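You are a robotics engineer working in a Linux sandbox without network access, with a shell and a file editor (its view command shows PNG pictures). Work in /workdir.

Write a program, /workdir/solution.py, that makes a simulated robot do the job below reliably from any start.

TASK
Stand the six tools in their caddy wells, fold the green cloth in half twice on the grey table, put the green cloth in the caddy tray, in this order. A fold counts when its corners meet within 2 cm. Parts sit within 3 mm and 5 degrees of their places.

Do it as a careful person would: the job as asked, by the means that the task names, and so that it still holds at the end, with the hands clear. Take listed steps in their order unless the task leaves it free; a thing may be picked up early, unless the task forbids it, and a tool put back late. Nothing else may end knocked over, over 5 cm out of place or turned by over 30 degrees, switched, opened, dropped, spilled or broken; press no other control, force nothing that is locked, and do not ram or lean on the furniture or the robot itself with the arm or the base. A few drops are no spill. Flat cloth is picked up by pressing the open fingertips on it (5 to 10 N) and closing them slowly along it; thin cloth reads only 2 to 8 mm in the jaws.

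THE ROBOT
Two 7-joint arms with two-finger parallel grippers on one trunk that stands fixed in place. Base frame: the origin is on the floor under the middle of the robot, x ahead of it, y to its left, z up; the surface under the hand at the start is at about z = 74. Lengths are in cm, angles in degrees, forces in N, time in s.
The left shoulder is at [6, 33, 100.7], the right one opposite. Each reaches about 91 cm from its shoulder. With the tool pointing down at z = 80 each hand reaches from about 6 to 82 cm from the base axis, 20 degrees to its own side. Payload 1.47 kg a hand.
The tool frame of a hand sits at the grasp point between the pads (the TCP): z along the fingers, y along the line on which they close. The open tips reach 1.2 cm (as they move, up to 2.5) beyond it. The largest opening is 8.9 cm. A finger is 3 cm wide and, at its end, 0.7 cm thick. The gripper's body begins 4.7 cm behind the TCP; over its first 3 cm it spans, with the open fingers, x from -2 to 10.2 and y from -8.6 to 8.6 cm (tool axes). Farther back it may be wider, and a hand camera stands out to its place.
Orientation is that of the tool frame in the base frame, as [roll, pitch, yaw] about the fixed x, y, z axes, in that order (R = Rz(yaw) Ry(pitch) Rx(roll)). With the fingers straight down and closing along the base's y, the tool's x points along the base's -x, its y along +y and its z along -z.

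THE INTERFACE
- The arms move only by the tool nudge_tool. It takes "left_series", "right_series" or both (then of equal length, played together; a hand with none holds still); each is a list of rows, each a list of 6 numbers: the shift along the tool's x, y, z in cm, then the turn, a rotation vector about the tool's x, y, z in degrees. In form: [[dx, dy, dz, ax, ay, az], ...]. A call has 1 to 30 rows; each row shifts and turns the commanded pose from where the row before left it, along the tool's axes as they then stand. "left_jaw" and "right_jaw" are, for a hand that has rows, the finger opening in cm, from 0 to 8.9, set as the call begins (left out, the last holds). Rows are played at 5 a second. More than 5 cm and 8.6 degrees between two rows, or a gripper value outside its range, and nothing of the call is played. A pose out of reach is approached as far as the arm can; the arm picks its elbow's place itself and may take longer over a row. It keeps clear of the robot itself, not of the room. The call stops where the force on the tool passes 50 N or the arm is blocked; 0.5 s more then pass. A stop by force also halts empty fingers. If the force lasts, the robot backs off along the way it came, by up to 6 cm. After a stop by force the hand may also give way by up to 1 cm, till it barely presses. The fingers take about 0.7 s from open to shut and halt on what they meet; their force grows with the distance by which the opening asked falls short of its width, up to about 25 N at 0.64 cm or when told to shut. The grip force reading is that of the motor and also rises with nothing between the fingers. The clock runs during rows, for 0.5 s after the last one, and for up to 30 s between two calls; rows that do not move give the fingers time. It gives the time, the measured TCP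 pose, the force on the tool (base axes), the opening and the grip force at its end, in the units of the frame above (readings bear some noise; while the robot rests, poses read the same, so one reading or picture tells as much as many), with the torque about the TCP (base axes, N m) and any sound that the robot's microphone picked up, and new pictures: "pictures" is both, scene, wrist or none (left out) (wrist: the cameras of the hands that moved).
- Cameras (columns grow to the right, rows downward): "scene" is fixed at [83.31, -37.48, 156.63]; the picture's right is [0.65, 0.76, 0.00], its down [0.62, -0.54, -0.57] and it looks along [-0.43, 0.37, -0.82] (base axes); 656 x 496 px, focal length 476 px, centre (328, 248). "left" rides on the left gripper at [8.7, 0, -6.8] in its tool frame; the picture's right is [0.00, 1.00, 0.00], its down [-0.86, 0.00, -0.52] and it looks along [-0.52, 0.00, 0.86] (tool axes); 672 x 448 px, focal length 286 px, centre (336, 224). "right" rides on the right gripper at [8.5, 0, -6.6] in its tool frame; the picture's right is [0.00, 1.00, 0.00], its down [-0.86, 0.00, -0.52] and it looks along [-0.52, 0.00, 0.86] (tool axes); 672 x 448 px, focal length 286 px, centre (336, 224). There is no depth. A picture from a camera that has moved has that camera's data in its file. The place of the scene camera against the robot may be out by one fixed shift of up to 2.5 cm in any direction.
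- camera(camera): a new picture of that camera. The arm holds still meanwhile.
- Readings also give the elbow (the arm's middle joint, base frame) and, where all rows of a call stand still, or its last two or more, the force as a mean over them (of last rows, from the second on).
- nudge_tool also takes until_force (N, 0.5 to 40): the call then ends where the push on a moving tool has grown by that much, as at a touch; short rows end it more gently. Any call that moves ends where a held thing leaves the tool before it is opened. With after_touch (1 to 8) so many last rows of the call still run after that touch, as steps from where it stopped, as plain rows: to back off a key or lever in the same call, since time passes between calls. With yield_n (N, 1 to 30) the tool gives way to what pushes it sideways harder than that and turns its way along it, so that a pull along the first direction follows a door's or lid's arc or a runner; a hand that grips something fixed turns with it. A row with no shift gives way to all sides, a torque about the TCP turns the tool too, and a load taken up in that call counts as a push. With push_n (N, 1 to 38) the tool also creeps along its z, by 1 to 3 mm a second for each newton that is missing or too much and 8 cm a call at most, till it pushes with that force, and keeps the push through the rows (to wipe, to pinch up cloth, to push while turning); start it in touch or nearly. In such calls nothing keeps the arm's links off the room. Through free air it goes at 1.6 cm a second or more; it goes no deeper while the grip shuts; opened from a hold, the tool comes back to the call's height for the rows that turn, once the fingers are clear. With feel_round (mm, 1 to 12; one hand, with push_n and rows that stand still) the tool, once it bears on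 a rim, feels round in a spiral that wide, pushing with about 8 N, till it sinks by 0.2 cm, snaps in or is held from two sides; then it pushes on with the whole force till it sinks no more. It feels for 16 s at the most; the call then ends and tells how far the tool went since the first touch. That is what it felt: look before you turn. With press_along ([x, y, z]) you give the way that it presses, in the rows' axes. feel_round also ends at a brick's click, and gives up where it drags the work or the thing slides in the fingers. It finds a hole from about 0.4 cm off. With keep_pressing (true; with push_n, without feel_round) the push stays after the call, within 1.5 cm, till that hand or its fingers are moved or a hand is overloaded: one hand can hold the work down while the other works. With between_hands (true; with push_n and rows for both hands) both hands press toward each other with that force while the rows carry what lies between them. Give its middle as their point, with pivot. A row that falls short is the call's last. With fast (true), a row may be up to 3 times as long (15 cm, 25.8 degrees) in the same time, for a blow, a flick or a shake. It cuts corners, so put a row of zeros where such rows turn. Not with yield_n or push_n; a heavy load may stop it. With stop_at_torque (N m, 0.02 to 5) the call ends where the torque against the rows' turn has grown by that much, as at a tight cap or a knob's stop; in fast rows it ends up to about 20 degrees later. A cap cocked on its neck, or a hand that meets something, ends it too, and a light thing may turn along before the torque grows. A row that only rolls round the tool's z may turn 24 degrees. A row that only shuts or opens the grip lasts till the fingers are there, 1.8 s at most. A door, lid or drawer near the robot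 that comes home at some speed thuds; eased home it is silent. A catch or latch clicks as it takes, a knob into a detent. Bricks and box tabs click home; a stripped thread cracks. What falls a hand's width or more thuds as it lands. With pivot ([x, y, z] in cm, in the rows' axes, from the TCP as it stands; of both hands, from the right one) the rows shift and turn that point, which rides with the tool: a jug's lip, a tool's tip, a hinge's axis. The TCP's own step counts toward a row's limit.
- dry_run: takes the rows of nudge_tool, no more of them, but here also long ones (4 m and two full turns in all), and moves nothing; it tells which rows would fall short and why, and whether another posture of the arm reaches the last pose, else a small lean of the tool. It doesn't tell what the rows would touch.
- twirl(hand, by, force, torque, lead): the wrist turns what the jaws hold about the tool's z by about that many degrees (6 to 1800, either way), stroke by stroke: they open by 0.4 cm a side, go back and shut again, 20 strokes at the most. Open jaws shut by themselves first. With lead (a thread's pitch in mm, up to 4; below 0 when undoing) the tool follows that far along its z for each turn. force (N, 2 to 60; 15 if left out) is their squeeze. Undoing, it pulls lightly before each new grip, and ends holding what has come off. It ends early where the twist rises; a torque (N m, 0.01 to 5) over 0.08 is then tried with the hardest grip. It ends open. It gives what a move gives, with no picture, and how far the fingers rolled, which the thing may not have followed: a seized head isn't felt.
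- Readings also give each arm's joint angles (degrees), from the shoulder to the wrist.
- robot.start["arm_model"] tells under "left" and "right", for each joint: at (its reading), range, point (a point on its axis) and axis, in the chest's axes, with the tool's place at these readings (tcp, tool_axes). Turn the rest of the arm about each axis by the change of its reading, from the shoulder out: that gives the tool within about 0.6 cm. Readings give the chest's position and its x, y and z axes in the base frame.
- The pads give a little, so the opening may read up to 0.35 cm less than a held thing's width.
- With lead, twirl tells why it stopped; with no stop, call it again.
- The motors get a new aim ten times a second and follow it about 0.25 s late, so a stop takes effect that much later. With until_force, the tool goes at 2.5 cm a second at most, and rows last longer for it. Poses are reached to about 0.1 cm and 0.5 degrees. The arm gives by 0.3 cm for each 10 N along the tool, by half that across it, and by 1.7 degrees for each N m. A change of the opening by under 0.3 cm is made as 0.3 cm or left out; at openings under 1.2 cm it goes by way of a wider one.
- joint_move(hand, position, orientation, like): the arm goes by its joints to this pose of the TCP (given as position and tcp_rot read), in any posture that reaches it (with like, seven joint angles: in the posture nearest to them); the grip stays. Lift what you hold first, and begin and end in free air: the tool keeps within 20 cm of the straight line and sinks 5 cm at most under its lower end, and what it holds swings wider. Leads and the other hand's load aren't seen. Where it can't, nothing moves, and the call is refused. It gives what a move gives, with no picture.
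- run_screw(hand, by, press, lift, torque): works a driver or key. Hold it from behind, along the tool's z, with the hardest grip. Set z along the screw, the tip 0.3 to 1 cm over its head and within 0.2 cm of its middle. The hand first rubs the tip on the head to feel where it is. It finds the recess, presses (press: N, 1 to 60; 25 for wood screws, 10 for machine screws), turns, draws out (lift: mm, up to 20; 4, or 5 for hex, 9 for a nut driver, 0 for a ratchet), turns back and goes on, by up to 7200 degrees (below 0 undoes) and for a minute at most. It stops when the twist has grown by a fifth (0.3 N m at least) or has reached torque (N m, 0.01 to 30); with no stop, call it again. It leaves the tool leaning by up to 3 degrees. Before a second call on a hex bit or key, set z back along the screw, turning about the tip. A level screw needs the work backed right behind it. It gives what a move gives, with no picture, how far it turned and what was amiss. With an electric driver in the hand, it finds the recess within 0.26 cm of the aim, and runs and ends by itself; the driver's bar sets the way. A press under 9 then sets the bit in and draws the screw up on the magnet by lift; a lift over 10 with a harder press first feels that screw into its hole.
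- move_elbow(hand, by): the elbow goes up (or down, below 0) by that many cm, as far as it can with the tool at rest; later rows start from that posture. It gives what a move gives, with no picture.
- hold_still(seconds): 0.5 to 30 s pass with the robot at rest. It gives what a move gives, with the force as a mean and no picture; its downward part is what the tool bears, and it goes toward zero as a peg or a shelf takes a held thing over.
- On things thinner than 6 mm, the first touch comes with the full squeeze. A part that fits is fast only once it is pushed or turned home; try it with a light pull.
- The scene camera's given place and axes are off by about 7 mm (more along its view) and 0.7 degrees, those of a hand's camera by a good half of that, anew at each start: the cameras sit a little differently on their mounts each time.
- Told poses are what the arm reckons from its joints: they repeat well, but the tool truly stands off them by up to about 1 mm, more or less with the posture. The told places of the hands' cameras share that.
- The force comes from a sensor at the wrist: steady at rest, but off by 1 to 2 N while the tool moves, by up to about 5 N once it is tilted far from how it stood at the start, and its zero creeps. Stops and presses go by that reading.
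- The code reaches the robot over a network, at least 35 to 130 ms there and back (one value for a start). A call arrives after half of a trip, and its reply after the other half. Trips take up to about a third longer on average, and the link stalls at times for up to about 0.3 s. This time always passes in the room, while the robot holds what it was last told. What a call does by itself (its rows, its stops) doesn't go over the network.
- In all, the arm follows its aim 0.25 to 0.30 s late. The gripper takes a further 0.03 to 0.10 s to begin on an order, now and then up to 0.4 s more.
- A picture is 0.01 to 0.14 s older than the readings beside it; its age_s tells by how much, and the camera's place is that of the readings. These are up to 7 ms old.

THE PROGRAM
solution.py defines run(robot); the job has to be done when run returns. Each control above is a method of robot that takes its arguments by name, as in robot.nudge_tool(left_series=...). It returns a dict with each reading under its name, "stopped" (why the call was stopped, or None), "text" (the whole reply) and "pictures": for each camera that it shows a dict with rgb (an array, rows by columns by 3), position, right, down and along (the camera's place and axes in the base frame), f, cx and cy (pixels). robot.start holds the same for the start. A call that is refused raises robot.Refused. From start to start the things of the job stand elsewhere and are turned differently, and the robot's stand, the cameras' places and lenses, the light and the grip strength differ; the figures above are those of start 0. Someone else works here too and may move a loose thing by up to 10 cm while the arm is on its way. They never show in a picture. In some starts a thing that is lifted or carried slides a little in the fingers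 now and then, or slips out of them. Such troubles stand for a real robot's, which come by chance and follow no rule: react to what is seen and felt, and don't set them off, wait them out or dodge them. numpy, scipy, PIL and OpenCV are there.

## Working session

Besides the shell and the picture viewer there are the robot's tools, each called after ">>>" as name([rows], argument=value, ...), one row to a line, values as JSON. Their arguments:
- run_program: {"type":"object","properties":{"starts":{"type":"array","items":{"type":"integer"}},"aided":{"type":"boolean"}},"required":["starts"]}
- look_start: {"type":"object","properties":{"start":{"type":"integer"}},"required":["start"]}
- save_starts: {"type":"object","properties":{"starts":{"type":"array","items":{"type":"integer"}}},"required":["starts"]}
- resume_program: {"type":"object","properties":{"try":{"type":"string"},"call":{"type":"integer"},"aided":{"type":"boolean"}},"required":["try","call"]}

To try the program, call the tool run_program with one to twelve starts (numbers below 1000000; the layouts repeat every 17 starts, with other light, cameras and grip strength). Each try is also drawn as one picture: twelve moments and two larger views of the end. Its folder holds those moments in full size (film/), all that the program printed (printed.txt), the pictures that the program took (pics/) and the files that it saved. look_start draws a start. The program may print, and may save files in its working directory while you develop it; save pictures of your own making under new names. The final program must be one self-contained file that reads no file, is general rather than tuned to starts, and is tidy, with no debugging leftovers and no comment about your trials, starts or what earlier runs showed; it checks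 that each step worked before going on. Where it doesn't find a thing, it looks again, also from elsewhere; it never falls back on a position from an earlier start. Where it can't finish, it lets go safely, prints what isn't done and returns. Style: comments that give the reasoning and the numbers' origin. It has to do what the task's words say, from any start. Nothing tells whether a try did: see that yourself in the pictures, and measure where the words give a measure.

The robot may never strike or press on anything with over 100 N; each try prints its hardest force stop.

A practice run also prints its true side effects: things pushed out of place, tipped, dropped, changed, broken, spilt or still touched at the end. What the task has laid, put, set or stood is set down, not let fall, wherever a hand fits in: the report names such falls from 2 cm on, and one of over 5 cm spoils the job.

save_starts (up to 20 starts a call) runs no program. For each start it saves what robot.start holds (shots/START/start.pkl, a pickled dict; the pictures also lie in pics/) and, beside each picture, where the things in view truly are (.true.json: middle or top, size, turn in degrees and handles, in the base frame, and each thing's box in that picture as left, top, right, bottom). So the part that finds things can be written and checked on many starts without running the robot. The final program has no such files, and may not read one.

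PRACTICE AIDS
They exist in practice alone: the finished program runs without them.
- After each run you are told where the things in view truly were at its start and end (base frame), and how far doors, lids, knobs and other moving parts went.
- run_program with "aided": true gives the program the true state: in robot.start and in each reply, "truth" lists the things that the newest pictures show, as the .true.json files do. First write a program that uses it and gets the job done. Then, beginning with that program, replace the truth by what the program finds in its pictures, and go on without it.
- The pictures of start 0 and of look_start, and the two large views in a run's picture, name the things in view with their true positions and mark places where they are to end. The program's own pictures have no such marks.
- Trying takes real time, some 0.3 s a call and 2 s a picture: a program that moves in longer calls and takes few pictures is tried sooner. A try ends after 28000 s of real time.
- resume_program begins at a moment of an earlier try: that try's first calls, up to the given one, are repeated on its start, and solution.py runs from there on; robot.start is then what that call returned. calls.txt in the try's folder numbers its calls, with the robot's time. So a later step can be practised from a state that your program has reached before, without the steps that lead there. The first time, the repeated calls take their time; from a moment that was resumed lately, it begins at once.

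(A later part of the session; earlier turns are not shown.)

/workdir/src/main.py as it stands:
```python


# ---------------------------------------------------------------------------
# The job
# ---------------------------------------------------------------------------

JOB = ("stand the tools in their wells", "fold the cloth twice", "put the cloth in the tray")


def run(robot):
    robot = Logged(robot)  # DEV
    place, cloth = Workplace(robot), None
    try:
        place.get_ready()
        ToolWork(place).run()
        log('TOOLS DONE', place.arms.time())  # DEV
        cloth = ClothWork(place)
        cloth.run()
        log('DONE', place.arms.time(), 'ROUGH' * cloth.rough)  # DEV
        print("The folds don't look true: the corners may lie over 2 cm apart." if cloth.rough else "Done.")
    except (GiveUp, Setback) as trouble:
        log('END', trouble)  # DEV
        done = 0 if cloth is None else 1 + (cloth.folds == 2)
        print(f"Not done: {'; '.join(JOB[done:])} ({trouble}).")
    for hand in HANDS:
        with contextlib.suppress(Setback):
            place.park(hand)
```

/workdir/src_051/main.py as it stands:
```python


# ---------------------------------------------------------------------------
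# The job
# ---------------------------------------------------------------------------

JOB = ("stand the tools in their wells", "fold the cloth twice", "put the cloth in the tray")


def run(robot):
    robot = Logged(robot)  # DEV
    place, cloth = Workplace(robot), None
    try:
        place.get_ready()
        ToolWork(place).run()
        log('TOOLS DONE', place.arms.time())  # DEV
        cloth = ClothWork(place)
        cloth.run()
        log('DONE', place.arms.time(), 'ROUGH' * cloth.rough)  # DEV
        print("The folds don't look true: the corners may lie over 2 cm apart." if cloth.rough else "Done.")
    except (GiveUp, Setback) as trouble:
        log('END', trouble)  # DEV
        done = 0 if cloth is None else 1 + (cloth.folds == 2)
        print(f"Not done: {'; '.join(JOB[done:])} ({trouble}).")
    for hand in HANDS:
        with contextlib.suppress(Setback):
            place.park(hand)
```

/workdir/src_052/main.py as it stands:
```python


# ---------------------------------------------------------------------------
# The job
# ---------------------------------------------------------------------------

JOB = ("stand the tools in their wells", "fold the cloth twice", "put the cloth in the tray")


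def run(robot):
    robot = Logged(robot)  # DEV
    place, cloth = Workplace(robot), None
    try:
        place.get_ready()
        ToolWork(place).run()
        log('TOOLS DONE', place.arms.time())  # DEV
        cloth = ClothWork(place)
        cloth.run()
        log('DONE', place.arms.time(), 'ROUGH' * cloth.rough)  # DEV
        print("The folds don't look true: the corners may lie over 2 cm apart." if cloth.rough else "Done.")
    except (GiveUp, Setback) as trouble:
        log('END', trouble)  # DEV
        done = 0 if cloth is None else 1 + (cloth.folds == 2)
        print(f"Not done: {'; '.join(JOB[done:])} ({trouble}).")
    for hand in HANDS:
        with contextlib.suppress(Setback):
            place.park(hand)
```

```bash
cd /workdir && ls -la src dev && wc -l src/*.py solution.py
```

```text
dev:
total 436
drwxr-xr-x  2 agent agent  4096 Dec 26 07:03 .
drwxr-xr-x 19 agent agent  4096 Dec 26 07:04 ..
-rw-r--r--  1 agent agent   937 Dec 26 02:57 _main.py
-rw-r--r--  1 agent agent   690 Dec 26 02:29 _t.py
-rw-r--r--  1 agent agent  7414 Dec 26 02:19 _v.py
-rw-r--r--  1 agent agent  1007 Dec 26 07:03 a_f1.py
-rw-r--r--  1 agent agent  4429 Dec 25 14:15 base0.py
-rw-r--r--  1 agent agent  3476 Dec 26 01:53 base1.py
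-rw-r--r--  1 agent agent   579 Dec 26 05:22 build.py
-rw-r--r--  1 agent agent  1107 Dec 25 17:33 corners.py
-rw-r--r--  1 agent agent  1891 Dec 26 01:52 crop.py
-rw-r--r--  1 agent agent  1640 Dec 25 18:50 e1.py
-rw-r--r--  1 agent agent  2459 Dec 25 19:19 e2.py
-rw-r--r--  1 agent agent  2716 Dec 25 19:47 e3.py
-rw-r--r--  1 agent agent  2860 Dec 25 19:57 e4.py
-rw-r--r--  1 agent agent  1968 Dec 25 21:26 e5.py
-rw-r--r--  1 agent agent  1220 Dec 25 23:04 ear.py
-rw-r--r--  1 agent agent  1115 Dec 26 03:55 earz.py
-rw-r--r--  1 agent agent   275 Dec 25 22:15 ed.py
-rw-r--r--  1 agent agent  3911 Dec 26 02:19 edge.py
-rw-r--r--  1 agent agent 17434 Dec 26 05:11 f1rows.pkl
-rw-r--r--  1 agent agent  5310 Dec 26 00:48 f2.py
-rw-r--r--  1 agent agent  1146 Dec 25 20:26 flat.py
-rw-r--r--  1 agent agent  4211 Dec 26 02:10 lam.py
-rw-r--r--  1 agent agent   653 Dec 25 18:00 lib.py
-rw-r--r--  1 agent agent  5452 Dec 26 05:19 logger.py
-rw-r--r--  1 agent agent   190 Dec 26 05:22 m_all.py
-rw-r--r--  1 agent agent  3821 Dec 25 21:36 m_catch.py
-rw-r--r--  1 agent agent   535 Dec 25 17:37 m_cloth.py
-rw-r--r--  1 agent agent  6729 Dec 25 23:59 m_ear.py
-rw-r--r--  1 agent agent  1377 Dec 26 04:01 m_ear2.py
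-rw-r--r--  1 agent agent  2735 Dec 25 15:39 m_exp.py
-rw-r--r--  1 agent agent  5634 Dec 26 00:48 m_f2.py
-rw-r--r--  1 agent agent  9253 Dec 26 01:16 m_sl.py
-rw-r--r--  1 agent agent  1801 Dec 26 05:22 m_tip.py
-rw-r--r--  1 agent agent   168 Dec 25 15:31 m_tools.py
-rw-r--r--  1 agent agent   979 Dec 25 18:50 mk.py
-rw-r--r--  1 agent agent  3682 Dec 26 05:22 mock.py
-rw-r--r--  1 agent agent   577 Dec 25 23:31 mock2.py
-rw-r--r--  1 agent agent   655 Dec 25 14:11 overview.py
-rw-r--r--  1 agent agent  1349 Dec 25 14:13 p1.py
-rw-r--r--  1 agent agent  3545 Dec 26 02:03 p1f.py
-rw-r--r--  1 agent agent   788 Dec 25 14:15 p2.py
-rw-r--r--  1 agent agent  2829 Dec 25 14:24 p3.py
-rw-r--r--  1 agent agent  7380 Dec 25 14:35 p4.py
-rw-r--r--  1 agent agent  2340 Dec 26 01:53 p4f.py
-rw-r--r--  1 agent agent  3179 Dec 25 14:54 p5.py
-rw-r--r--  1 agent agent  1617 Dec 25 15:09 p6.py
-rw-r--r--  1 agent agent  1437 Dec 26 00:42 p7.py
-rw-r--r--  1 agent agent  1074 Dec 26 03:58 places.pkl
-rw-r--r--  1 agent agent  2438 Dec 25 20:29 plan.py
-rw-r--r--  1 agent agent   395 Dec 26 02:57 r1.py
-rw-r--r--  1 agent agent   380 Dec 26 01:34 s3.sh
-rw-r--r--  1 agent agent   596 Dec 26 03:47 s4.sh
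-rw-r--r--  1 agent agent   673 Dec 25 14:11 sheet.py
-rw-r--r--  1 agent agent  1478 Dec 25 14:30 show.py
-rw-r--r--  1 agent agent  8570 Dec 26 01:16 sl.py
-rw-r--r--  1 agent agent   716 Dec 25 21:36 sum.sh
-rw-r--r--  1 agent agent   700 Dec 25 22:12 sum2.sh
-rw-r--r--  1 agent agent   930 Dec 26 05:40 t_brush.py
-rw-r--r--  1 agent agent   951 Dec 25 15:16 t_cad.py
-rw-r--r--  1 agent agent  1134 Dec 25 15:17 t_cad2.py
-rw-r--r--  1 agent agent  1325 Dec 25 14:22 t_col.py
-rw-r--r--  1 agent agent  1282 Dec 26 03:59 t_ear2.py
-rw-r--r--  1 agent agent  1238 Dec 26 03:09 t_f1.py
-rw-r--r--  1 agent agent  1453 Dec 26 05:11 t_f1b.py
-rw-r--r--  1 agent agent   823 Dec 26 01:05 t_f2.py
-rw-r--r--  1 agent agent  4011 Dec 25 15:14 t_geo.py
-rw-r--r--  1 agent agent  1587 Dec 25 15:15 t_geo2.py
-rw-r--r--  1 agent agent  1768 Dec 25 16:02 t_hue.py
-rw-r--r--  1 agent agent   482 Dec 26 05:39 t_len.py
-rw-r--r--  1 agent agent  1502 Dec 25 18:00 t_mid.py
-rw-r--r--  1 agent agent   718 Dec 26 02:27 t_near.py
-rw-r--r--  1 agent agent  2577 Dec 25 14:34 t_out.py
-rw-r--r--  1 agent agent   944 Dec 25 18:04 t_plan.py
-rw-r--r--  1 agent agent   780 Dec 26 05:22 t_raise.py
-rw-r--r--  1 agent agent  2025 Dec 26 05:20 t_search.py
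-rw-r--r--  1 agent agent  1391 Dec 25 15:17 t_shape.py
-rw-r--r--  1 agent agent  1695 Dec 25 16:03 t_survey.py
-rw-r--r--  1 agent agent  1534 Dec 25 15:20 t_tool.py
-rw-r--r--  1 agent agent  2081 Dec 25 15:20 t_tool2.py
-rw-r--r--  1 agent agent   616 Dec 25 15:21 t_tool3.py
-rw-r--r--  1 agent agent   887 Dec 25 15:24 t_tool4.py
-rw-r--r--  1 agent agent   475 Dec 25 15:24 t_tool5.py
-rw-r--r--  1 agent agent  1881 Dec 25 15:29 t_tool6.py
-rw-r--r--  1 agent agent  1713 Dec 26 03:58 t_tray.py
-rw-r--r--  1 agent agent   532 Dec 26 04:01 t_tray2.py
-rw-r--r--  1 agent agent  2352 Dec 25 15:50 t_well.py
-rw-r--r--  1 agent agent  2097 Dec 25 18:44 top.py
-rw-r--r--  1 agent agent   107 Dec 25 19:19 v.sh
-rw-r--r--  1 agent agent  7387 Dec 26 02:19 x.py
-rw-r--r--  1 agent agent  1549 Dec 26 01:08 zc.py

src:
total 140
drwxr-xr-x  2 agent agent  4096 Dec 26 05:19 .
drwxr-xr-x 19 agent agent  4096 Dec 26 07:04 ..
-rw-r--r--  1 agent agent  8171 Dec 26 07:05 caddy.py
-rw-r--r--  1 agent agent 45688 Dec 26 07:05 cloth_do.py
-rw-r--r--  1 agent agent  7810 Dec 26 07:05 cloth_see.py
-rw-r--r--  1 agent agent  1002 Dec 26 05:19 main.py
-rw-r--r--  1 agent agent  9875 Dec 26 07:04 motion.py
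-rw-r--r--  1 agent agent 18645 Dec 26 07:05 tool_do.py
-rw-r--r--  1 agent agent 12559 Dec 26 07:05 tool_see.py
-rw-r--r--  1 agent agent  5795 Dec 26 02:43 view.py
-rw-r--r--  1 agent agent  7791 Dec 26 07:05 work.py
   173 src/caddy.py
   797 src/cloth_do.py
   145 src/cloth_see.py
    27 src/main.py
   255 src/motion.py
   326 src/tool_do.py
   213 src/tool_see.py
   111 src/view.py
   160 src/work.py
  2174 solution.py
  4381 total
```

```bash
cd /workdir && cat dev/build.py && cat dev/mock.py
```

```text
"""build.py extra.py  -> dev solution (modules, logger, main, extra);  build.py final -> final"""
import sys
MODS=['motion','view','caddy','tool_see','cloth_see','work','tool_do','cloth_do']
s=''.join(open(f'src/{n}.py').read() for n in MODS)
if sys.argv[1]=='final':
    s+=open('src/main.py').read()
    s=''.join(l for l in s.splitlines(True) if not l.rstrip().endswith('# DEV'))
else:
    s+=open('dev/logger.py').read()+open('src/main.py').read()+open(sys.argv[1]).read()
open('solution.py','w').write(s); compile(s,'solution.py','exec'); print(len(s.splitlines()),'lines')
"""kinematic stand-in for the robot: runs the cloth actions on saved outlines to catch coding errors"""
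from lib import *
import os
os.chdir('/tmp'); 
exec(src('motion','view','caddy','tool_see','cloth_see','work','tool_do','cloth_do')); exec(open('/workdir/dev/logger.py').read()); os.chdir('/workdir')
log=print if os.environ.get('V') else (lambda *a:None)
SWAY=2; RIDGE=6.5; LEAN=8; HOVER=.5; BIAS=.2; FOLD1=(4.5,8)
class Mock:
    Refused=KeyError; n=0
    def __init__(s):
        s.P={'left':pose((34,14),102,90),'right':pose((40,-40),110,-180)}; s.S={h:(p[:3]-TIP*axes(p)[:,2],axes(p)) for h,p in s.P.items()}; s.g={'left':8.9,'right':8.9}; s.yaw={h:p[3] for h,p in s.P.items()}; s.t=0; s.start=s.read()
    def truth(s,n): return None
    def read(s,stopped=None):
        r={'stopped':stopped,'pictures':{},'time_s':s.t}
        for h,(t,R) in s.S.items():
            tip=t+TIP*R[:,2]; j7=SIDE[h]*(s.yaw[h]-heading(tip[:2]-SHOULDER[h][:2]))-180
            if abs(j7)>172: print('   J7',h,round(j7),tip)
            r.update({h+'_position':t,h+'_tcp_rot':Rotation.from_matrix(R).as_euler('xyz',degrees=True),h+'_finger_gap':s.g[h],h+'_grip_force':20,h+'_force':[0,0,0],h+'_joint angles':[0]*6+[j7]})
        return r
    def nudge_tool(s,**a):
        hs=[h for h in HANDS if h+'_series' in a]; n=len(a[hs[0]+'_series']); assert all(len(a[h+'_series'])==n for h in hs) and 1<=n<=30
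        s.t+=n*.2+.6; json.dumps(a)
        for h in hs:
            if h+'_jaw' in a: s.g[h]=max(a[h+'_jaw'],s.thick)
        for k in range(n):
            for h in hs:
                row=np.array(a[h+'_series'][k]); assert np.linalg.norm(row[:3])<5 and np.linalg.norm(row[3:])<8.6,row
                t,R=s.S[h]; s.S[h]=(t+R@row[:3],R@Rotation.from_rotvec(row[3:],degrees=True).as_matrix()); s.yaw[h]+=wrap(heading(-s.S[h][1][:2,0])-s.yaw[h])
            if 'until_force' in a and s.S['right'][1][2,2]<-.6 and (any(s.S[h][0][2]<TABLE+2.6 for h in hs) or (a['until_force']==1.5 and hs==['right'] and dist(s.S['left'][0],s.S['right'][0])>22 and s.S['right'][0][2]>100)): return s.read('touch')
        return s.read()
    def move_elbow(s,**a): json.dumps(a); return s.read()
    def joint_move(s,**a): json.dumps(a); return s.read()
def setup(run):
    if not any(l.startswith('calibrated') for l in open(run+'/log.txt')): run='runs/037_start0'
    L=[l for l in open(run+'/log.txt') if l.startswith('calibrated')][-1]
    place=Workplace(Mock()); place.caddy=Caddy(np.array(re.findall(r'\[([^\]]*)\]',L)[0].split(),float)); place.table.near,place.table.left=map(float,L.split()[-2:])
    for t in place.tools: t.foot=on_level(place.caddy.well(t.well),FLOOR)
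    return place,run
Outline.agreement=lambda *a:1

for run in sorted(glob.glob('runs/'+sys.argv[1])):
    for l in open(run+'/log.txt'):
        if not l.startswith(('== spread','== fold')): continue
        place,cal=setup(run)
        n=int(l.split()[-1]); d=load(f'{run}/r{n:03d}.pkl'); v=View(d['pictures']['right'],mount_of(cal)); o=Outline(v,TABLE+.12)
        place.view=lambda h:v; place.follow_caddy=lambda *a:place.caddy; c=ClothWork(place); c.spreading.allowed=3; c.hands.laid_at=0; c.hands.look=lambda f:o; c.hands.edge=23.5 if place.table.near>22 else 18.5
        c.folds=int(l[7]) if 'fold' in l else 0
        if c.folds: c.fold_way=(-AHEAD if c.folds==1 else -AHEAD) if o.points[:,0].min()>c.hands.edge else (-RIGHT if c.folds==1 else towards(45))
        Mock.thick=.25*max(c.folds,1); w='f%d'%c.folds; c.spreading.stroked=[1.2]*(n%2)
        try: c.step(0)
        except Setback as s: w='SB '+str(s); c.hands.put_down()
        print(run[5:],n,w,'>',c.folds,'%.0fs'%place.arms.robot.t,end='; ')
    print()
```

```bash
cd /workdir && cat src/cloth_do.py | sed -n 1,420p
```

```text
# ---------------------------------------------------------------------------
# Handling the cloth
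# ---------------------------------------------------------------------------

AHEAD = np.array([1.0, 0.0])
RIGHT = np.array([0.0, -1.0])
LAY_YAWS = {"left": (0, 180), "right": (-330, -160)}  # the cameras keep off the caddy
STAND_BY = pose((34, 14), 102, 90)
EMPTY = 0.09  # fingers that close further than this have lost the cloth


class ClothHands:
    """Pinching, carrying and letting go, in the free part of the table to the right of the caddy."""

    def __init__(self, place):
        self.place, self.arms = place, place.arms
        self.held = {}  # for each hand that holds the cloth, the opening from which it pinched
        self.measure_room()
        self.where = np.array([45.0, self.line - 18])  # where to look for the cloth
        self.laid_at = None                            # the x of the side that was held last
        self.edge = None                               # the x of the table's near edge, once it has been felt

    def measure_room(self):
        """The cloth is laid ahead of x = start and to the right of y = line.

        The left hand has to pass the caddy 3 cm inside that line, leaning over it where its arm is too short.
        """
        place = self.place
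        self.balls = np.vstack([place.caddy.rim()] + [tool.balls() for tool in place.tools if tool.foot is not None])
        self.start = max(place.table.near + 4, 25)
        self.line = min(place.caddy.corners()[:, 1].min() - 2.8, -11)
        while min(hand_clearance(in_reach("left", pose((x, self.line - 3), TABLE + 1, yaw)), 3, self.balls)
                  for x in self.start + np.arange(0, 36, 2) for yaw in (0, 90, 180)) < 1.2:
            self.line -= 0.5
        log('work area', self.start, self.line)  # DEV

    def look(self, folds=0):
        """The cloth's outline from straight above, by the right hand's camera; whole, if that can be had."""
        place, z = self.place, (112.0, 104.0, 98.0)[folds]
        elsewhere = [(45, self.line - 22), place.caddy.middle, (62, self.line - 22), (42, self.line - 45)]
        for attempt in range(6):
            for hand in HANDS:
                place.straighten(hand)
            outside = place.caddy.outside(self.where)
            if outside < 6 or self.where[1] > -12:
                place.park("left")
            elif self.arms.pose("left")[1] < STAND_BY[1] - 3:
                place.go(left=place.way_to("left", STAND_BY))
            view = place.look("right", aimed(on_level(self.where, TABLE), z, -180, tilt=18, off=17))
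            outline = Outline(view, (TABLE if outside > 0 else FLOOR) + 0.12 * 2 ** folds)
            if outline.area > 40:
                self.where = outline.middle
                if outline.whole or attempt >= 2:
                    return outline
                z = min(z + 6, 118)
            elif elsewhere:
                self.where, z = np.array(elsewhere.pop(0)), 114
        raise GiveUp("I can't find the cloth")

    def was_held(self, point):
        return self.laid_at is not None and abs(point[0] - self.laid_at) < 6

    def pinch_pose(self, hand, point, closing, opening, partner=None, level=TABLE, shift=(0, 0)):
        """The best pose for a pinch at the point that closes along the heading: its merit, and the pose.

        Out of easy reach the hand leans, but only about the closing line, so that both fingers
        bear on the cloth; they do so with their inner corners then. `partner` is the other
        hand's point, and `shift` how far this one is to slide.
        """
        side = towards(closing + 90)
        side *= np.sign(side @ (point - SHOULDER[hand][:2]))
        options = []
        for turn in (90, -90):
            yaw, room = free_yaw(hand, point, closing + turn)
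            for lean in range(0, 30, 2):
                p = pose(point + 1.3 * min(lean / 6, 1) * side, level, yaw, lean * side)
                if reach_left_over(hand, p) > 1:
                    break
            way = np.linspace(p, p + pose(shift, 0, 0), 1 + int(np.linalg.norm(shift)))
            clearance = min(hand_clearance(q, opening, self.balls) for q in way)
            merit = -0.08 * lean - 0.15 * max(35 - room, 0) - 10 * max(0.8 - clearance, 0)
            merit -= 5 * max(1 - reach_left_over(hand, p), 0) + 5 * max(1 - self.place.table.inside(point), 0)
            merit -= 2 * max(18.5 - dist(point - 8.6 * towards(yaw), SHOULDER[OTHER[hand]][:2]), 0)  # the camera's room
            if partner is not None:
                # Neither the camera nor the forearm may come near the other hand.
                merit -= 0.4 * max(19 - dist(point - 8 * towards(yaw), partner), 0)
                arm = np.linspace(SHOULDER[hand][:2], point, 20)
                merit -= 0.7 * max(15 - np.linalg.norm(arm - partner, axis=1).min(), 0)
                yaw += wrap(-90 - heading(SIDE[hand] * (partner - point)))
            # To come side by side with the other, the hand shouldn't have to twist the cloth.
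            options.append((merit - 0.01 * abs(yaw - np.clip(yaw, *LAY_YAWS[hand])), p))
        return max(options, key=lambda option: option[0])

    def touch_down(self, poses, before, opening):
        """Set the open fingers on the cloth at the poses (by hand), if it still lies as the outline `before` shows."""
        place = self.place
        between, ways = np.mean([p[:2] for p in poses.values()], axis=0), {}
        for hand, p in poses.items():
            # Two hands do their turning 7 cm farther out, where their cameras can't meet.
            out = pose(p[:2] + 7 * unit(p[:2] - between), CLEAR, p[3], p[4:])
            way = place.way_to(hand, out)
            ways[hand] = [in_reach(hand, q, 1) for q in (way[0], out, at_height(p, CLEAR), at_height(p, TABLE + 11))]
        place.go(**ways, jaw=opening, rest=1, look=True)
        for hand, p in poses.items():
            self.check_unmoved(hand, before, p[:2])
        DEV_pinch(self, poses)  # DEV
        self.sink(poses, opening)

    def check_unmoved(self, hand, before, point):
        if before.agreement(Outline(self.place.view(hand), before.z), point) < 0.75:
            raise Setback("the cloth isn't where it was")

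    def sink(self, poses, opening):
        arms = self.arms
        over = {hand: at_height(p, p[2] + 2.5) for hand, p in poses.items()}
        arms.move(**over, jaw=opening, step=1.5, until_force=4)
        if any(dist(arms.pose(hand)[:2], p[:2]) > 0.6 or arms.pose(hand)[2] > p[2] + 3.5 for hand, p in over.items()):
            raise Setback("a hand doesn't get to the cloth")
        depth = 0.5 + TIP - finger_tips(opening)
        arms.move(**{hand: at_height(p, p[2] - depth) for hand, p in poses.items()}, step=0.45, until_force=3)

    def slide(self, shifts, push):
        """Move the hands over the table while they press on it."""
        self.arms.move(**{hand: self.arms.pose(hand) + pose(shift, 0, 0) for hand, shift in shifts.items()},
                       step=0.6, push_n=push)

    def pinch(self, poses, before, tries, slack=None, slowly=False, thickest=OPEN):
        """Pinch the cloth up, with each (opening, push) of the tries in turn till the fingers hold it.

        Empty fingers shut to under 0.15 cm; cloth keeps them 0.2 or more apart.
        With `slack`, each hand first slides that far.
        """
        arms = self.arms
        self.touch_down(poses, before, tries[0][0])
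        for attempt, (opening, push) in enumerate(tries, 1):
            if attempt > 1:
                self.sink(poses, opening)
            arms.stay(poses, 2, push_n=push)
            if slack:
                self.slide({hand: slack[hand] for hand in poses}, push)
            for jaw in (*np.arange(opening - 0.5, 1.4, -0.5), 0) if slowly else (0,):
                arms.stay(poses, 1, jaw=jaw, push_n=push)
            log('  GRIP', opening, push, *[arms.gap(hand) for hand in poses])  # DEV
            missed = [hand for hand in poses if not 0.18 <= arms.gap(hand) <= thickest]
            if missed:
                # Opened on the cloth, the fingers spread out again what they've gathered.
                missed = list(poses) if attempt == len(tries) else missed
                arms.stay(missed, 1, jaw=opening, push_n=push)
            arms.move(**{hand: at_height(arms.pose(hand), p[2] + 1.5) for hand, p in poses.items()}, step=1)
            self.held.update({hand: opening for hand in poses if hand not in missed and arms.gap(hand) >= EMPTY})
            poses = {hand: p for hand, p in poses.items() if hand not in self.held}
            if not poses:
                return
        if self.held:
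            self.press_open(6)
        self.rise(poses)
        raise Setback("the fingers didn't get a good pinch")

    def carry(self, **move):
        """A move with the cloth in the fingers."""
        self.place.go(**move)
        self.check_grip()

    def check_grip(self):
        if any(self.arms.gap(hand) < EMPTY for hand in self.held):
            raise Setback("the cloth slipped out")

    def rise(self, hands, by=4.0, way=(0, 0)):
        poses = {hand: in_reach(hand, self.arms.pose(hand) + pose(way, by, 0), 1) for hand in hands}
        self.arms.move(**poses, step=1.5)

    def release(self, way=(0, 0), opening=3.0):
        """Open, draw the fingers off the cloth along `way`, and rise."""
        hands, self.held = list(self.held), {}
        if hands:
            self.arms.stay(hands, jaw=opening)
            self.rise(hands, 0.2, way)
            self.rise(hands)

    def press_open(self, push, strokes=None):
        """Let go by undoing the pinch: the fingers open while they bear on the cloth, and may stroke it flat."""
        arms, held = self.arms, self.held
        arms.move(**{hand: at_height(arms.pose(hand), TABLE - 0.5) for hand in held}, step=0.45, until_force=1.5)
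        arms.stay(held, 1, push_n=push)
        arms.stay(held, 1, jaw=max(held.values()), push_n=push)
        self.held = {}
        if strokes:
            self.slide(strokes, 2)
        self.rise(held)

    def put_down(self):
        """After a setback: set down what is still held, so that it doesn't fall, and let go."""
        arms, ways = self.arms, {}
        for hand in self.held:
            p = arms.pose(hand)
            if p[2] > TABLE + 4 and arms.gap(hand) >= EMPTY:
                xy = np.array([self.start + 6, self.line - 5 - 15 * (hand == "right" and len(ways))])
                high = TABLE + 44 if self.place.caddy.outside(p[:2]) < 4 else p[2]
                # It sinks with a drag toward the robot, so that it isn't crumpled.
                ways[hand] = [in_reach(hand, pose(*way, p[3]))
                              for way in ((p, high), (xy + 20 * AHEAD + 3 * RIGHT, high), (xy, TABLE + 2))]
                self.where, self.laid_at = xy + 10 * AHEAD, None
        if len(ways) == 1:
            empty = OTHER[next(iter(ways))]
            arms.move(**{empty: self.place.way_to(empty, PARKED[empty])})
        if ways:
            arms.move(**ways, step=3)
        self.release()

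    def lift_side_by_side(self, x, y, z, spare):
        """Bring the left hand up to x, y, z and the right one beside it, `spare` closer; returns their yaws."""
        left, right = self.arms.pose("left"), self.arms.pose("right")
        apart, turn = dist(left[:2], right[:2]), wrap(-90 - heading(right[:2] - left[:2]))
        yaws = {hand: np.clip(p[3] + turn, *LAY_YAWS[hand]) for hand, p in zip(HANDS, (left, right))}
        ways = {"left": [], "right": []}
        for share, rise in ((0, 0.3), (0.25, 0.7), (0.5, 1), (0.75, 1), (1, 1)):
            xy = left[:2] + share * ((x, y) - left[:2])
            # The robot keeps its hands 19.5 cm apart.
            reach = max(apart - spare, min(apart, 20)) * towards(-90 - (1 - share) * turn)
            for hand, p, point in zip(HANDS, (left, right), (xy, xy + reach)):
                there = pose(point, p[2] + rise * (z - p[2]), p[3] + share * (yaws[hand] - p[3]))
                ways[hand].append(in_reach(hand, there))
        self.carry(**ways, step=3, rest=1)
        return yaws

    def lay(self, ends, yaws, way, path, step):
        """Carry the cloth along a path of (distance from the hands' ends along `way`, height, lean)."""
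        ways = {hand: [in_reach(hand, pose(xy + on * way, z, yaws[hand], -lean * way)) for on, z, lean in path]
                for hand, xy in ends.items()}
        self.carry(**{hand: poses[0] for hand, poses in ways.items()}, step=3, rest=2)
        self.carry(**{hand: poses[1:] for hand, poses in ways.items()}, step=step)

    def shift_into_reach(self, outline, point):
        """The least shift of the cloth, on the free table, that lets the left hand work upright at the point."""
        shifts = np.array(list(itertools.product(np.arange(-30, 31, 1.5), repeat=2)))
        edge, there = outline.points[::10] + shifts[:, None], point + shifts
        outside = self.place.caddy.outside
        swept = np.min([outside(edge - share * shifts[:, None]).min(axis=1) for share in (0, 0.3, 0.6)], axis=0)
        trouble = np.maximum([np.linalg.norm(there - SHOULDER["left"][:2], axis=1) - 70,
                              5 - outside(there),
                              30 * (min(2, outside(outline.points).min()) - swept),
                              3 * (2 - self.place.table.inside(edge).min(axis=1)),
                              3 * (edge[..., 0].max(axis=1) - self.start - 42)], 0)
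        return shifts[np.argmin(np.linalg.norm(shifts, axis=1) + 4 * trouble.sum(axis=0))]

    def drag(self, outline, shift):
        """Slide the cloth over the table under two fingers, which press near the edge that leads."""
        way, options = unit(shift), []
        for on, aside in itertools.product(np.arange(-4, 24, 1.5), (0, -3, 3)):
            point = outline.centre + on * way + aside * across(way)
            if outline.covers(point + 2.8 * towards(np.arange(0, 360, 45)).T).all():
                options.append((on - abs(aside), point))
        for _, point in sorted(options, key=lambda option: -option[0]):
            merit, p = self.pinch_pose("right", point, heading(way) + 90, 3, shift=shift)
            if merit > -3:
                log('  DRAG', shift)  # DEV
                self.touch_down({"right": p}, outline, 3)
                self.arms.stay(["right"], 2, push_n=5)
                self.slide({"right": shift}, 5)
                self.rise(["right"])
                self.where, self.laid_at = outline.middle + shift, self.laid_at and self.laid_at + shift[0]
                return True
        return False

    def stroke_out(self, outline, corner, inward):
        """Turn out a corner that is turned in on top: the shut fingers skim the cloth toward it and press it flat."""
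        arms = self.arms
        p = self.pinch_pose("right", corner + 5.5 * inward, heading(inward), 0, shift=-5 * inward)[1]
        self.touch_down({"right": p}, outline, 0)
        start = arms.pose("right") + pose((0, 0), 0.2, 0)
        end = start - pose(4.9 * inward, 0, 0)
        arms.move(right=[start, end], step=0.6, rest=1)
        arms.move(right=at_height(end, TABLE - 0.5), step=0.3, until_force=3)
        arms.stay(["right"], 5, push_n=10)
        self.rise(["right"])

    def pat(self, outline, corner, inward):
        """Press a corner flat with the shut fingers."""
        p = self.pinch_pose("right", corner + 1.6 * inward, heading(inward), 0)[1]
        self.touch_down({"right": p}, outline, 0)
        self.arms.stay(["right"], 4, push_n=8)
        self.rise(["right"])

    def feel_edge(self):
        """Touch the table's near edge with the side of the shut fingers, 1.5 cm from their middle.

        It's rounded, so the camera places it to half a centimetre only.
        """
        place = self.place
        before = pose((place.table.near - 4.5, EDGE_Y), TABLE - 1.8, -180)
        way = place.way_to("right", in_reach("right", at_height(before, CLEAR)))
        place.go(right=way + [at_height(before, TABLE + 3)], jaw=0)
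        place.go(right=before, step=1.5, until_force=4)
        if self.arms.move(right=before + pose((5, 0), 0, 0), step=0.3, until_force=2):
            raise Setback("I can't feel the table's edge")
        self.edge = self.arms.pose("right")[0] + 1.5
        log('** edge', self.edge, place.table.near, self.arms.force('right'))  # DEV
        place.go(right=[before, at_height(before, TABLE + 5)], step=3)

    def tow(self, outline, way, opening, points, turns):
        """Slide the folded cloth under the right hand from the first point through the others, turned so far at each.

        Cloth grips cloth better than it does the table, so the layers go as one. The fingers
        stand wide apart along `way`, about the cloth's middle, so that the turn doesn't kink it.
        """
        def room(yaw):
            return min(yaw_room("right", point, yaw + turn) for point, turn in zip(points, turns))

        yaw = max(heading(way) + 90 + 180 * np.arange(-4, 2), key=room)
        self.touch_down({"right": in_reach("right", pose(points[0], TABLE, yaw), 1)}, outline, opening)
        self.arms.stay(["right"], push_n=4)
        z = self.arms.pose("right")[2]
        self.arms.move(right=[pose(point, z, yaw + turn) for point, turn in zip(points[1:], turns[1:])],
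                       step=1.2, turn=5, push_n=4)
        self.rise(["right"])
        self.where, self.laid_at = points[-1], None

    def take_overhang(self, outline, point, way, layers):
        """Grip by its faces what hangs over the table's edge, with the fingertips at the point and facing `way`.

        The lower finger comes up from under the drooping cloth, and then stays put while the other one closes.
        Returns the hand's yaw, at which its camera keeps off the robot's platform.
        """
        arms, place = self.arms, self.place
        yaw = free_yaw("right", point + 15 * way, heading(way) + 90)[0]

        def lower_tip_at(on, z, opening=6.0, lean=68):
            along, up = towards(lean - 90), towards(lean)
            on, z = np.array([on, z]) + opening / 2 * up + (TIP - finger_tips(opening)) * along
            return pose(point + on * way, TABLE + z, yaw, lean * way)

        place.go(right=place.way_to("right", lower_tip_at(4, 14, lean=10)), jaw=6, rest=1, look=True)
        self.check_unmoved("right", outline, point + 5 * way)
        place.go(right=[lower_tip_at(-2.5, 8, lean=40), lower_tip_at(-4.5, 1.5)], step=3)
        if not arms.move(right=[lower_tip_at(-4.5, -3), lower_tip_at(-0.2, -3), lower_tip_at(-0.1, -0.1)],
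                         step=1.2, until_force=4):
            arms.move(right=[arms.pose("right") - pose(5 * way, 0, 0), lower_tip_at(-5.5, 8, lean=40)], step=2)
            raise Setback("a finger met the table's edge")
        for opening in (3.7, 1.5, 0):
            arms.move(right=lower_tip_at(0, 0, opening), jaw=opening, step=1.2, rest=2 * (opening == 0))
        DEV_shot(self, 'gripped %d' % layers)  # DEV
        # Flat layers read 0.13 cm each; a hem that has curled under adds as much again.
        if not 0.09 * layers < arms.gap("right") < 0.18 * layers:
            arms.move(right=lower_tip_at(0, 0.1, 3), jaw=3, step=1.2)
            arms.move(right=[lower_tip_at(-5, 1, 3), lower_tip_at(-5, 10, 3, 20)], step=2)
            raise Setback("the fingers didn't get all layers flat")
        self.held = {"right": 3.0}
        return yaw


# ---------------------------------------------------------------------------
# Spreading the cloth
#
# Cloth that hangs and is then laid down with a drag lies flat, and its own
# corners trail. So the heap is lifted by two tips and laid, then by the side
# that trailed, till it lies open.
# ---------------------------------------------------------------------------

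# A finger that stands on a thick part keeps the other off the cloth, so each try is wider and harder.
ON_A_HEAP = ((3.5, 6), (4.5, 10), (6, 12))
DOG_EAR = 0.95  # a corner that looks so blunt is turned in, by 2 cm or more


class Hold:
    """A way to take the cloth with both hands: at two tips of its outline, or by the straight side between them."""

    def __init__(self, hands, outline, a, b):
        self.hands, self.tips = hands, {"left": a, "right": b}
        self.apart, self.along = dist(a.point, b.point), unit(b.point - a.point)
        self.edge, self.inward = outline.between(a, b)
        bulge = np.abs((self.edge - a.point) @ self.inward).max()
        self.by_side = 26 < self.apart < CLOTH + 2.5 and bulge < 2.2
        # Best is one whole side of the cloth; a tip that was held last may be only a fold.
        self.worth = 0.15 * min(self.apart, 2 * CLOTH - self.apart)
        self.worth += self.by_side * (2 + 2 * np.exp(-((self.apart - CLOTH) / 2.5) ** 2 - (bulge / 2) ** 2))
        self.worth -= sum(0.7 * min(tip.doubt, 3) + 1.5 * hands.was_held(tip.point) for tip in (a, b))
        if self.by_side and outline.area < 0.7 * CLOTH ** 2 and hands.was_held(a.point) and hands.was_held(b.point):
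            self.worth -= 4  # a doubled cloth stays doubled for as long as it's held by its crease
        if self.by_side and outline.area > 0.85 * CLOTH ** 2:
            # An edge that is turned in opens only where it trails, so the cloth is held across its shorter way.
            self.worth += np.clip(CLOTH - 0.5 - Box(outline.points, self.inward).length, 0, 1.5)

    def plan(self, shift=np.zeros(2)):
        """How easy the harder pinch and both are, and their poses, were the cloth shifted so."""
        find = self.side_pose if self.by_side else self.tip_pose
        merits, poses = zip(*(find(hand, self.tips[hand], self.tips[OTHER[hand]], shift) for hand in HANDS))
        return min(merits), sum(merits), dict(zip(HANDS, poses))

    def tip_pose(self, hand, tip, other, shift):
        """A pinch just inside a tip, best with its crease nearly along the line that halves the tip.

        A crease across the tip stays in the cloth as a dog-ear, so such a pinch is set deeper.
        """
        options = []
        for turn in (25, -25, 0, 45, -45, 70, -70, 90):
            depth = np.clip(0.6 + 1.9 / np.tan(np.radians(tip.angle / 2)), 2.7 + abs(turn) / 60, 4.3)
            point, partner = tip.point + depth * tip.inward + shift, other.point + 3 * other.inward + shift
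            merit, p = self.hands.pinch_pose(hand, point, heading(tip.inward) + 90 + turn, 3.5, partner)
            options.append((merit - 1.5 * ((abs(turn) - 20) / 70) ** 2, p))
        return max(options, key=lambda option: option[0])

    def side_pose(self, hand, tip, other, shift):
        """A pinch that closes along the edge, so that it doesn't turn the edge in, and spares the corner.

        The two are 23 cm apart; a sharp tip is made of two layers and gets the wider berth.
        """
        onward = SIDE[hand] * self.along
        inset = (self.apart - 23) * np.clip(0.5 + (other.angle - tip.angle) / 250, 0.35, 0.65)
        on_edge = self.edge[np.abs((self.edge - tip.point) @ onward - inset) < 1.5].mean(axis=0) + shift
        for depth in (0.8, 1.8):
            point, partner = on_edge + depth * self.inward, on_edge + 23 * onward
            merit, p = self.hands.pinch_pose(hand, point, heading(onward), 3.2, partner)
            if np.linalg.norm(p[4:]) < 3 or p[4:] @ self.inward > 0:
                break
        return merit, p


class Spreading:
```

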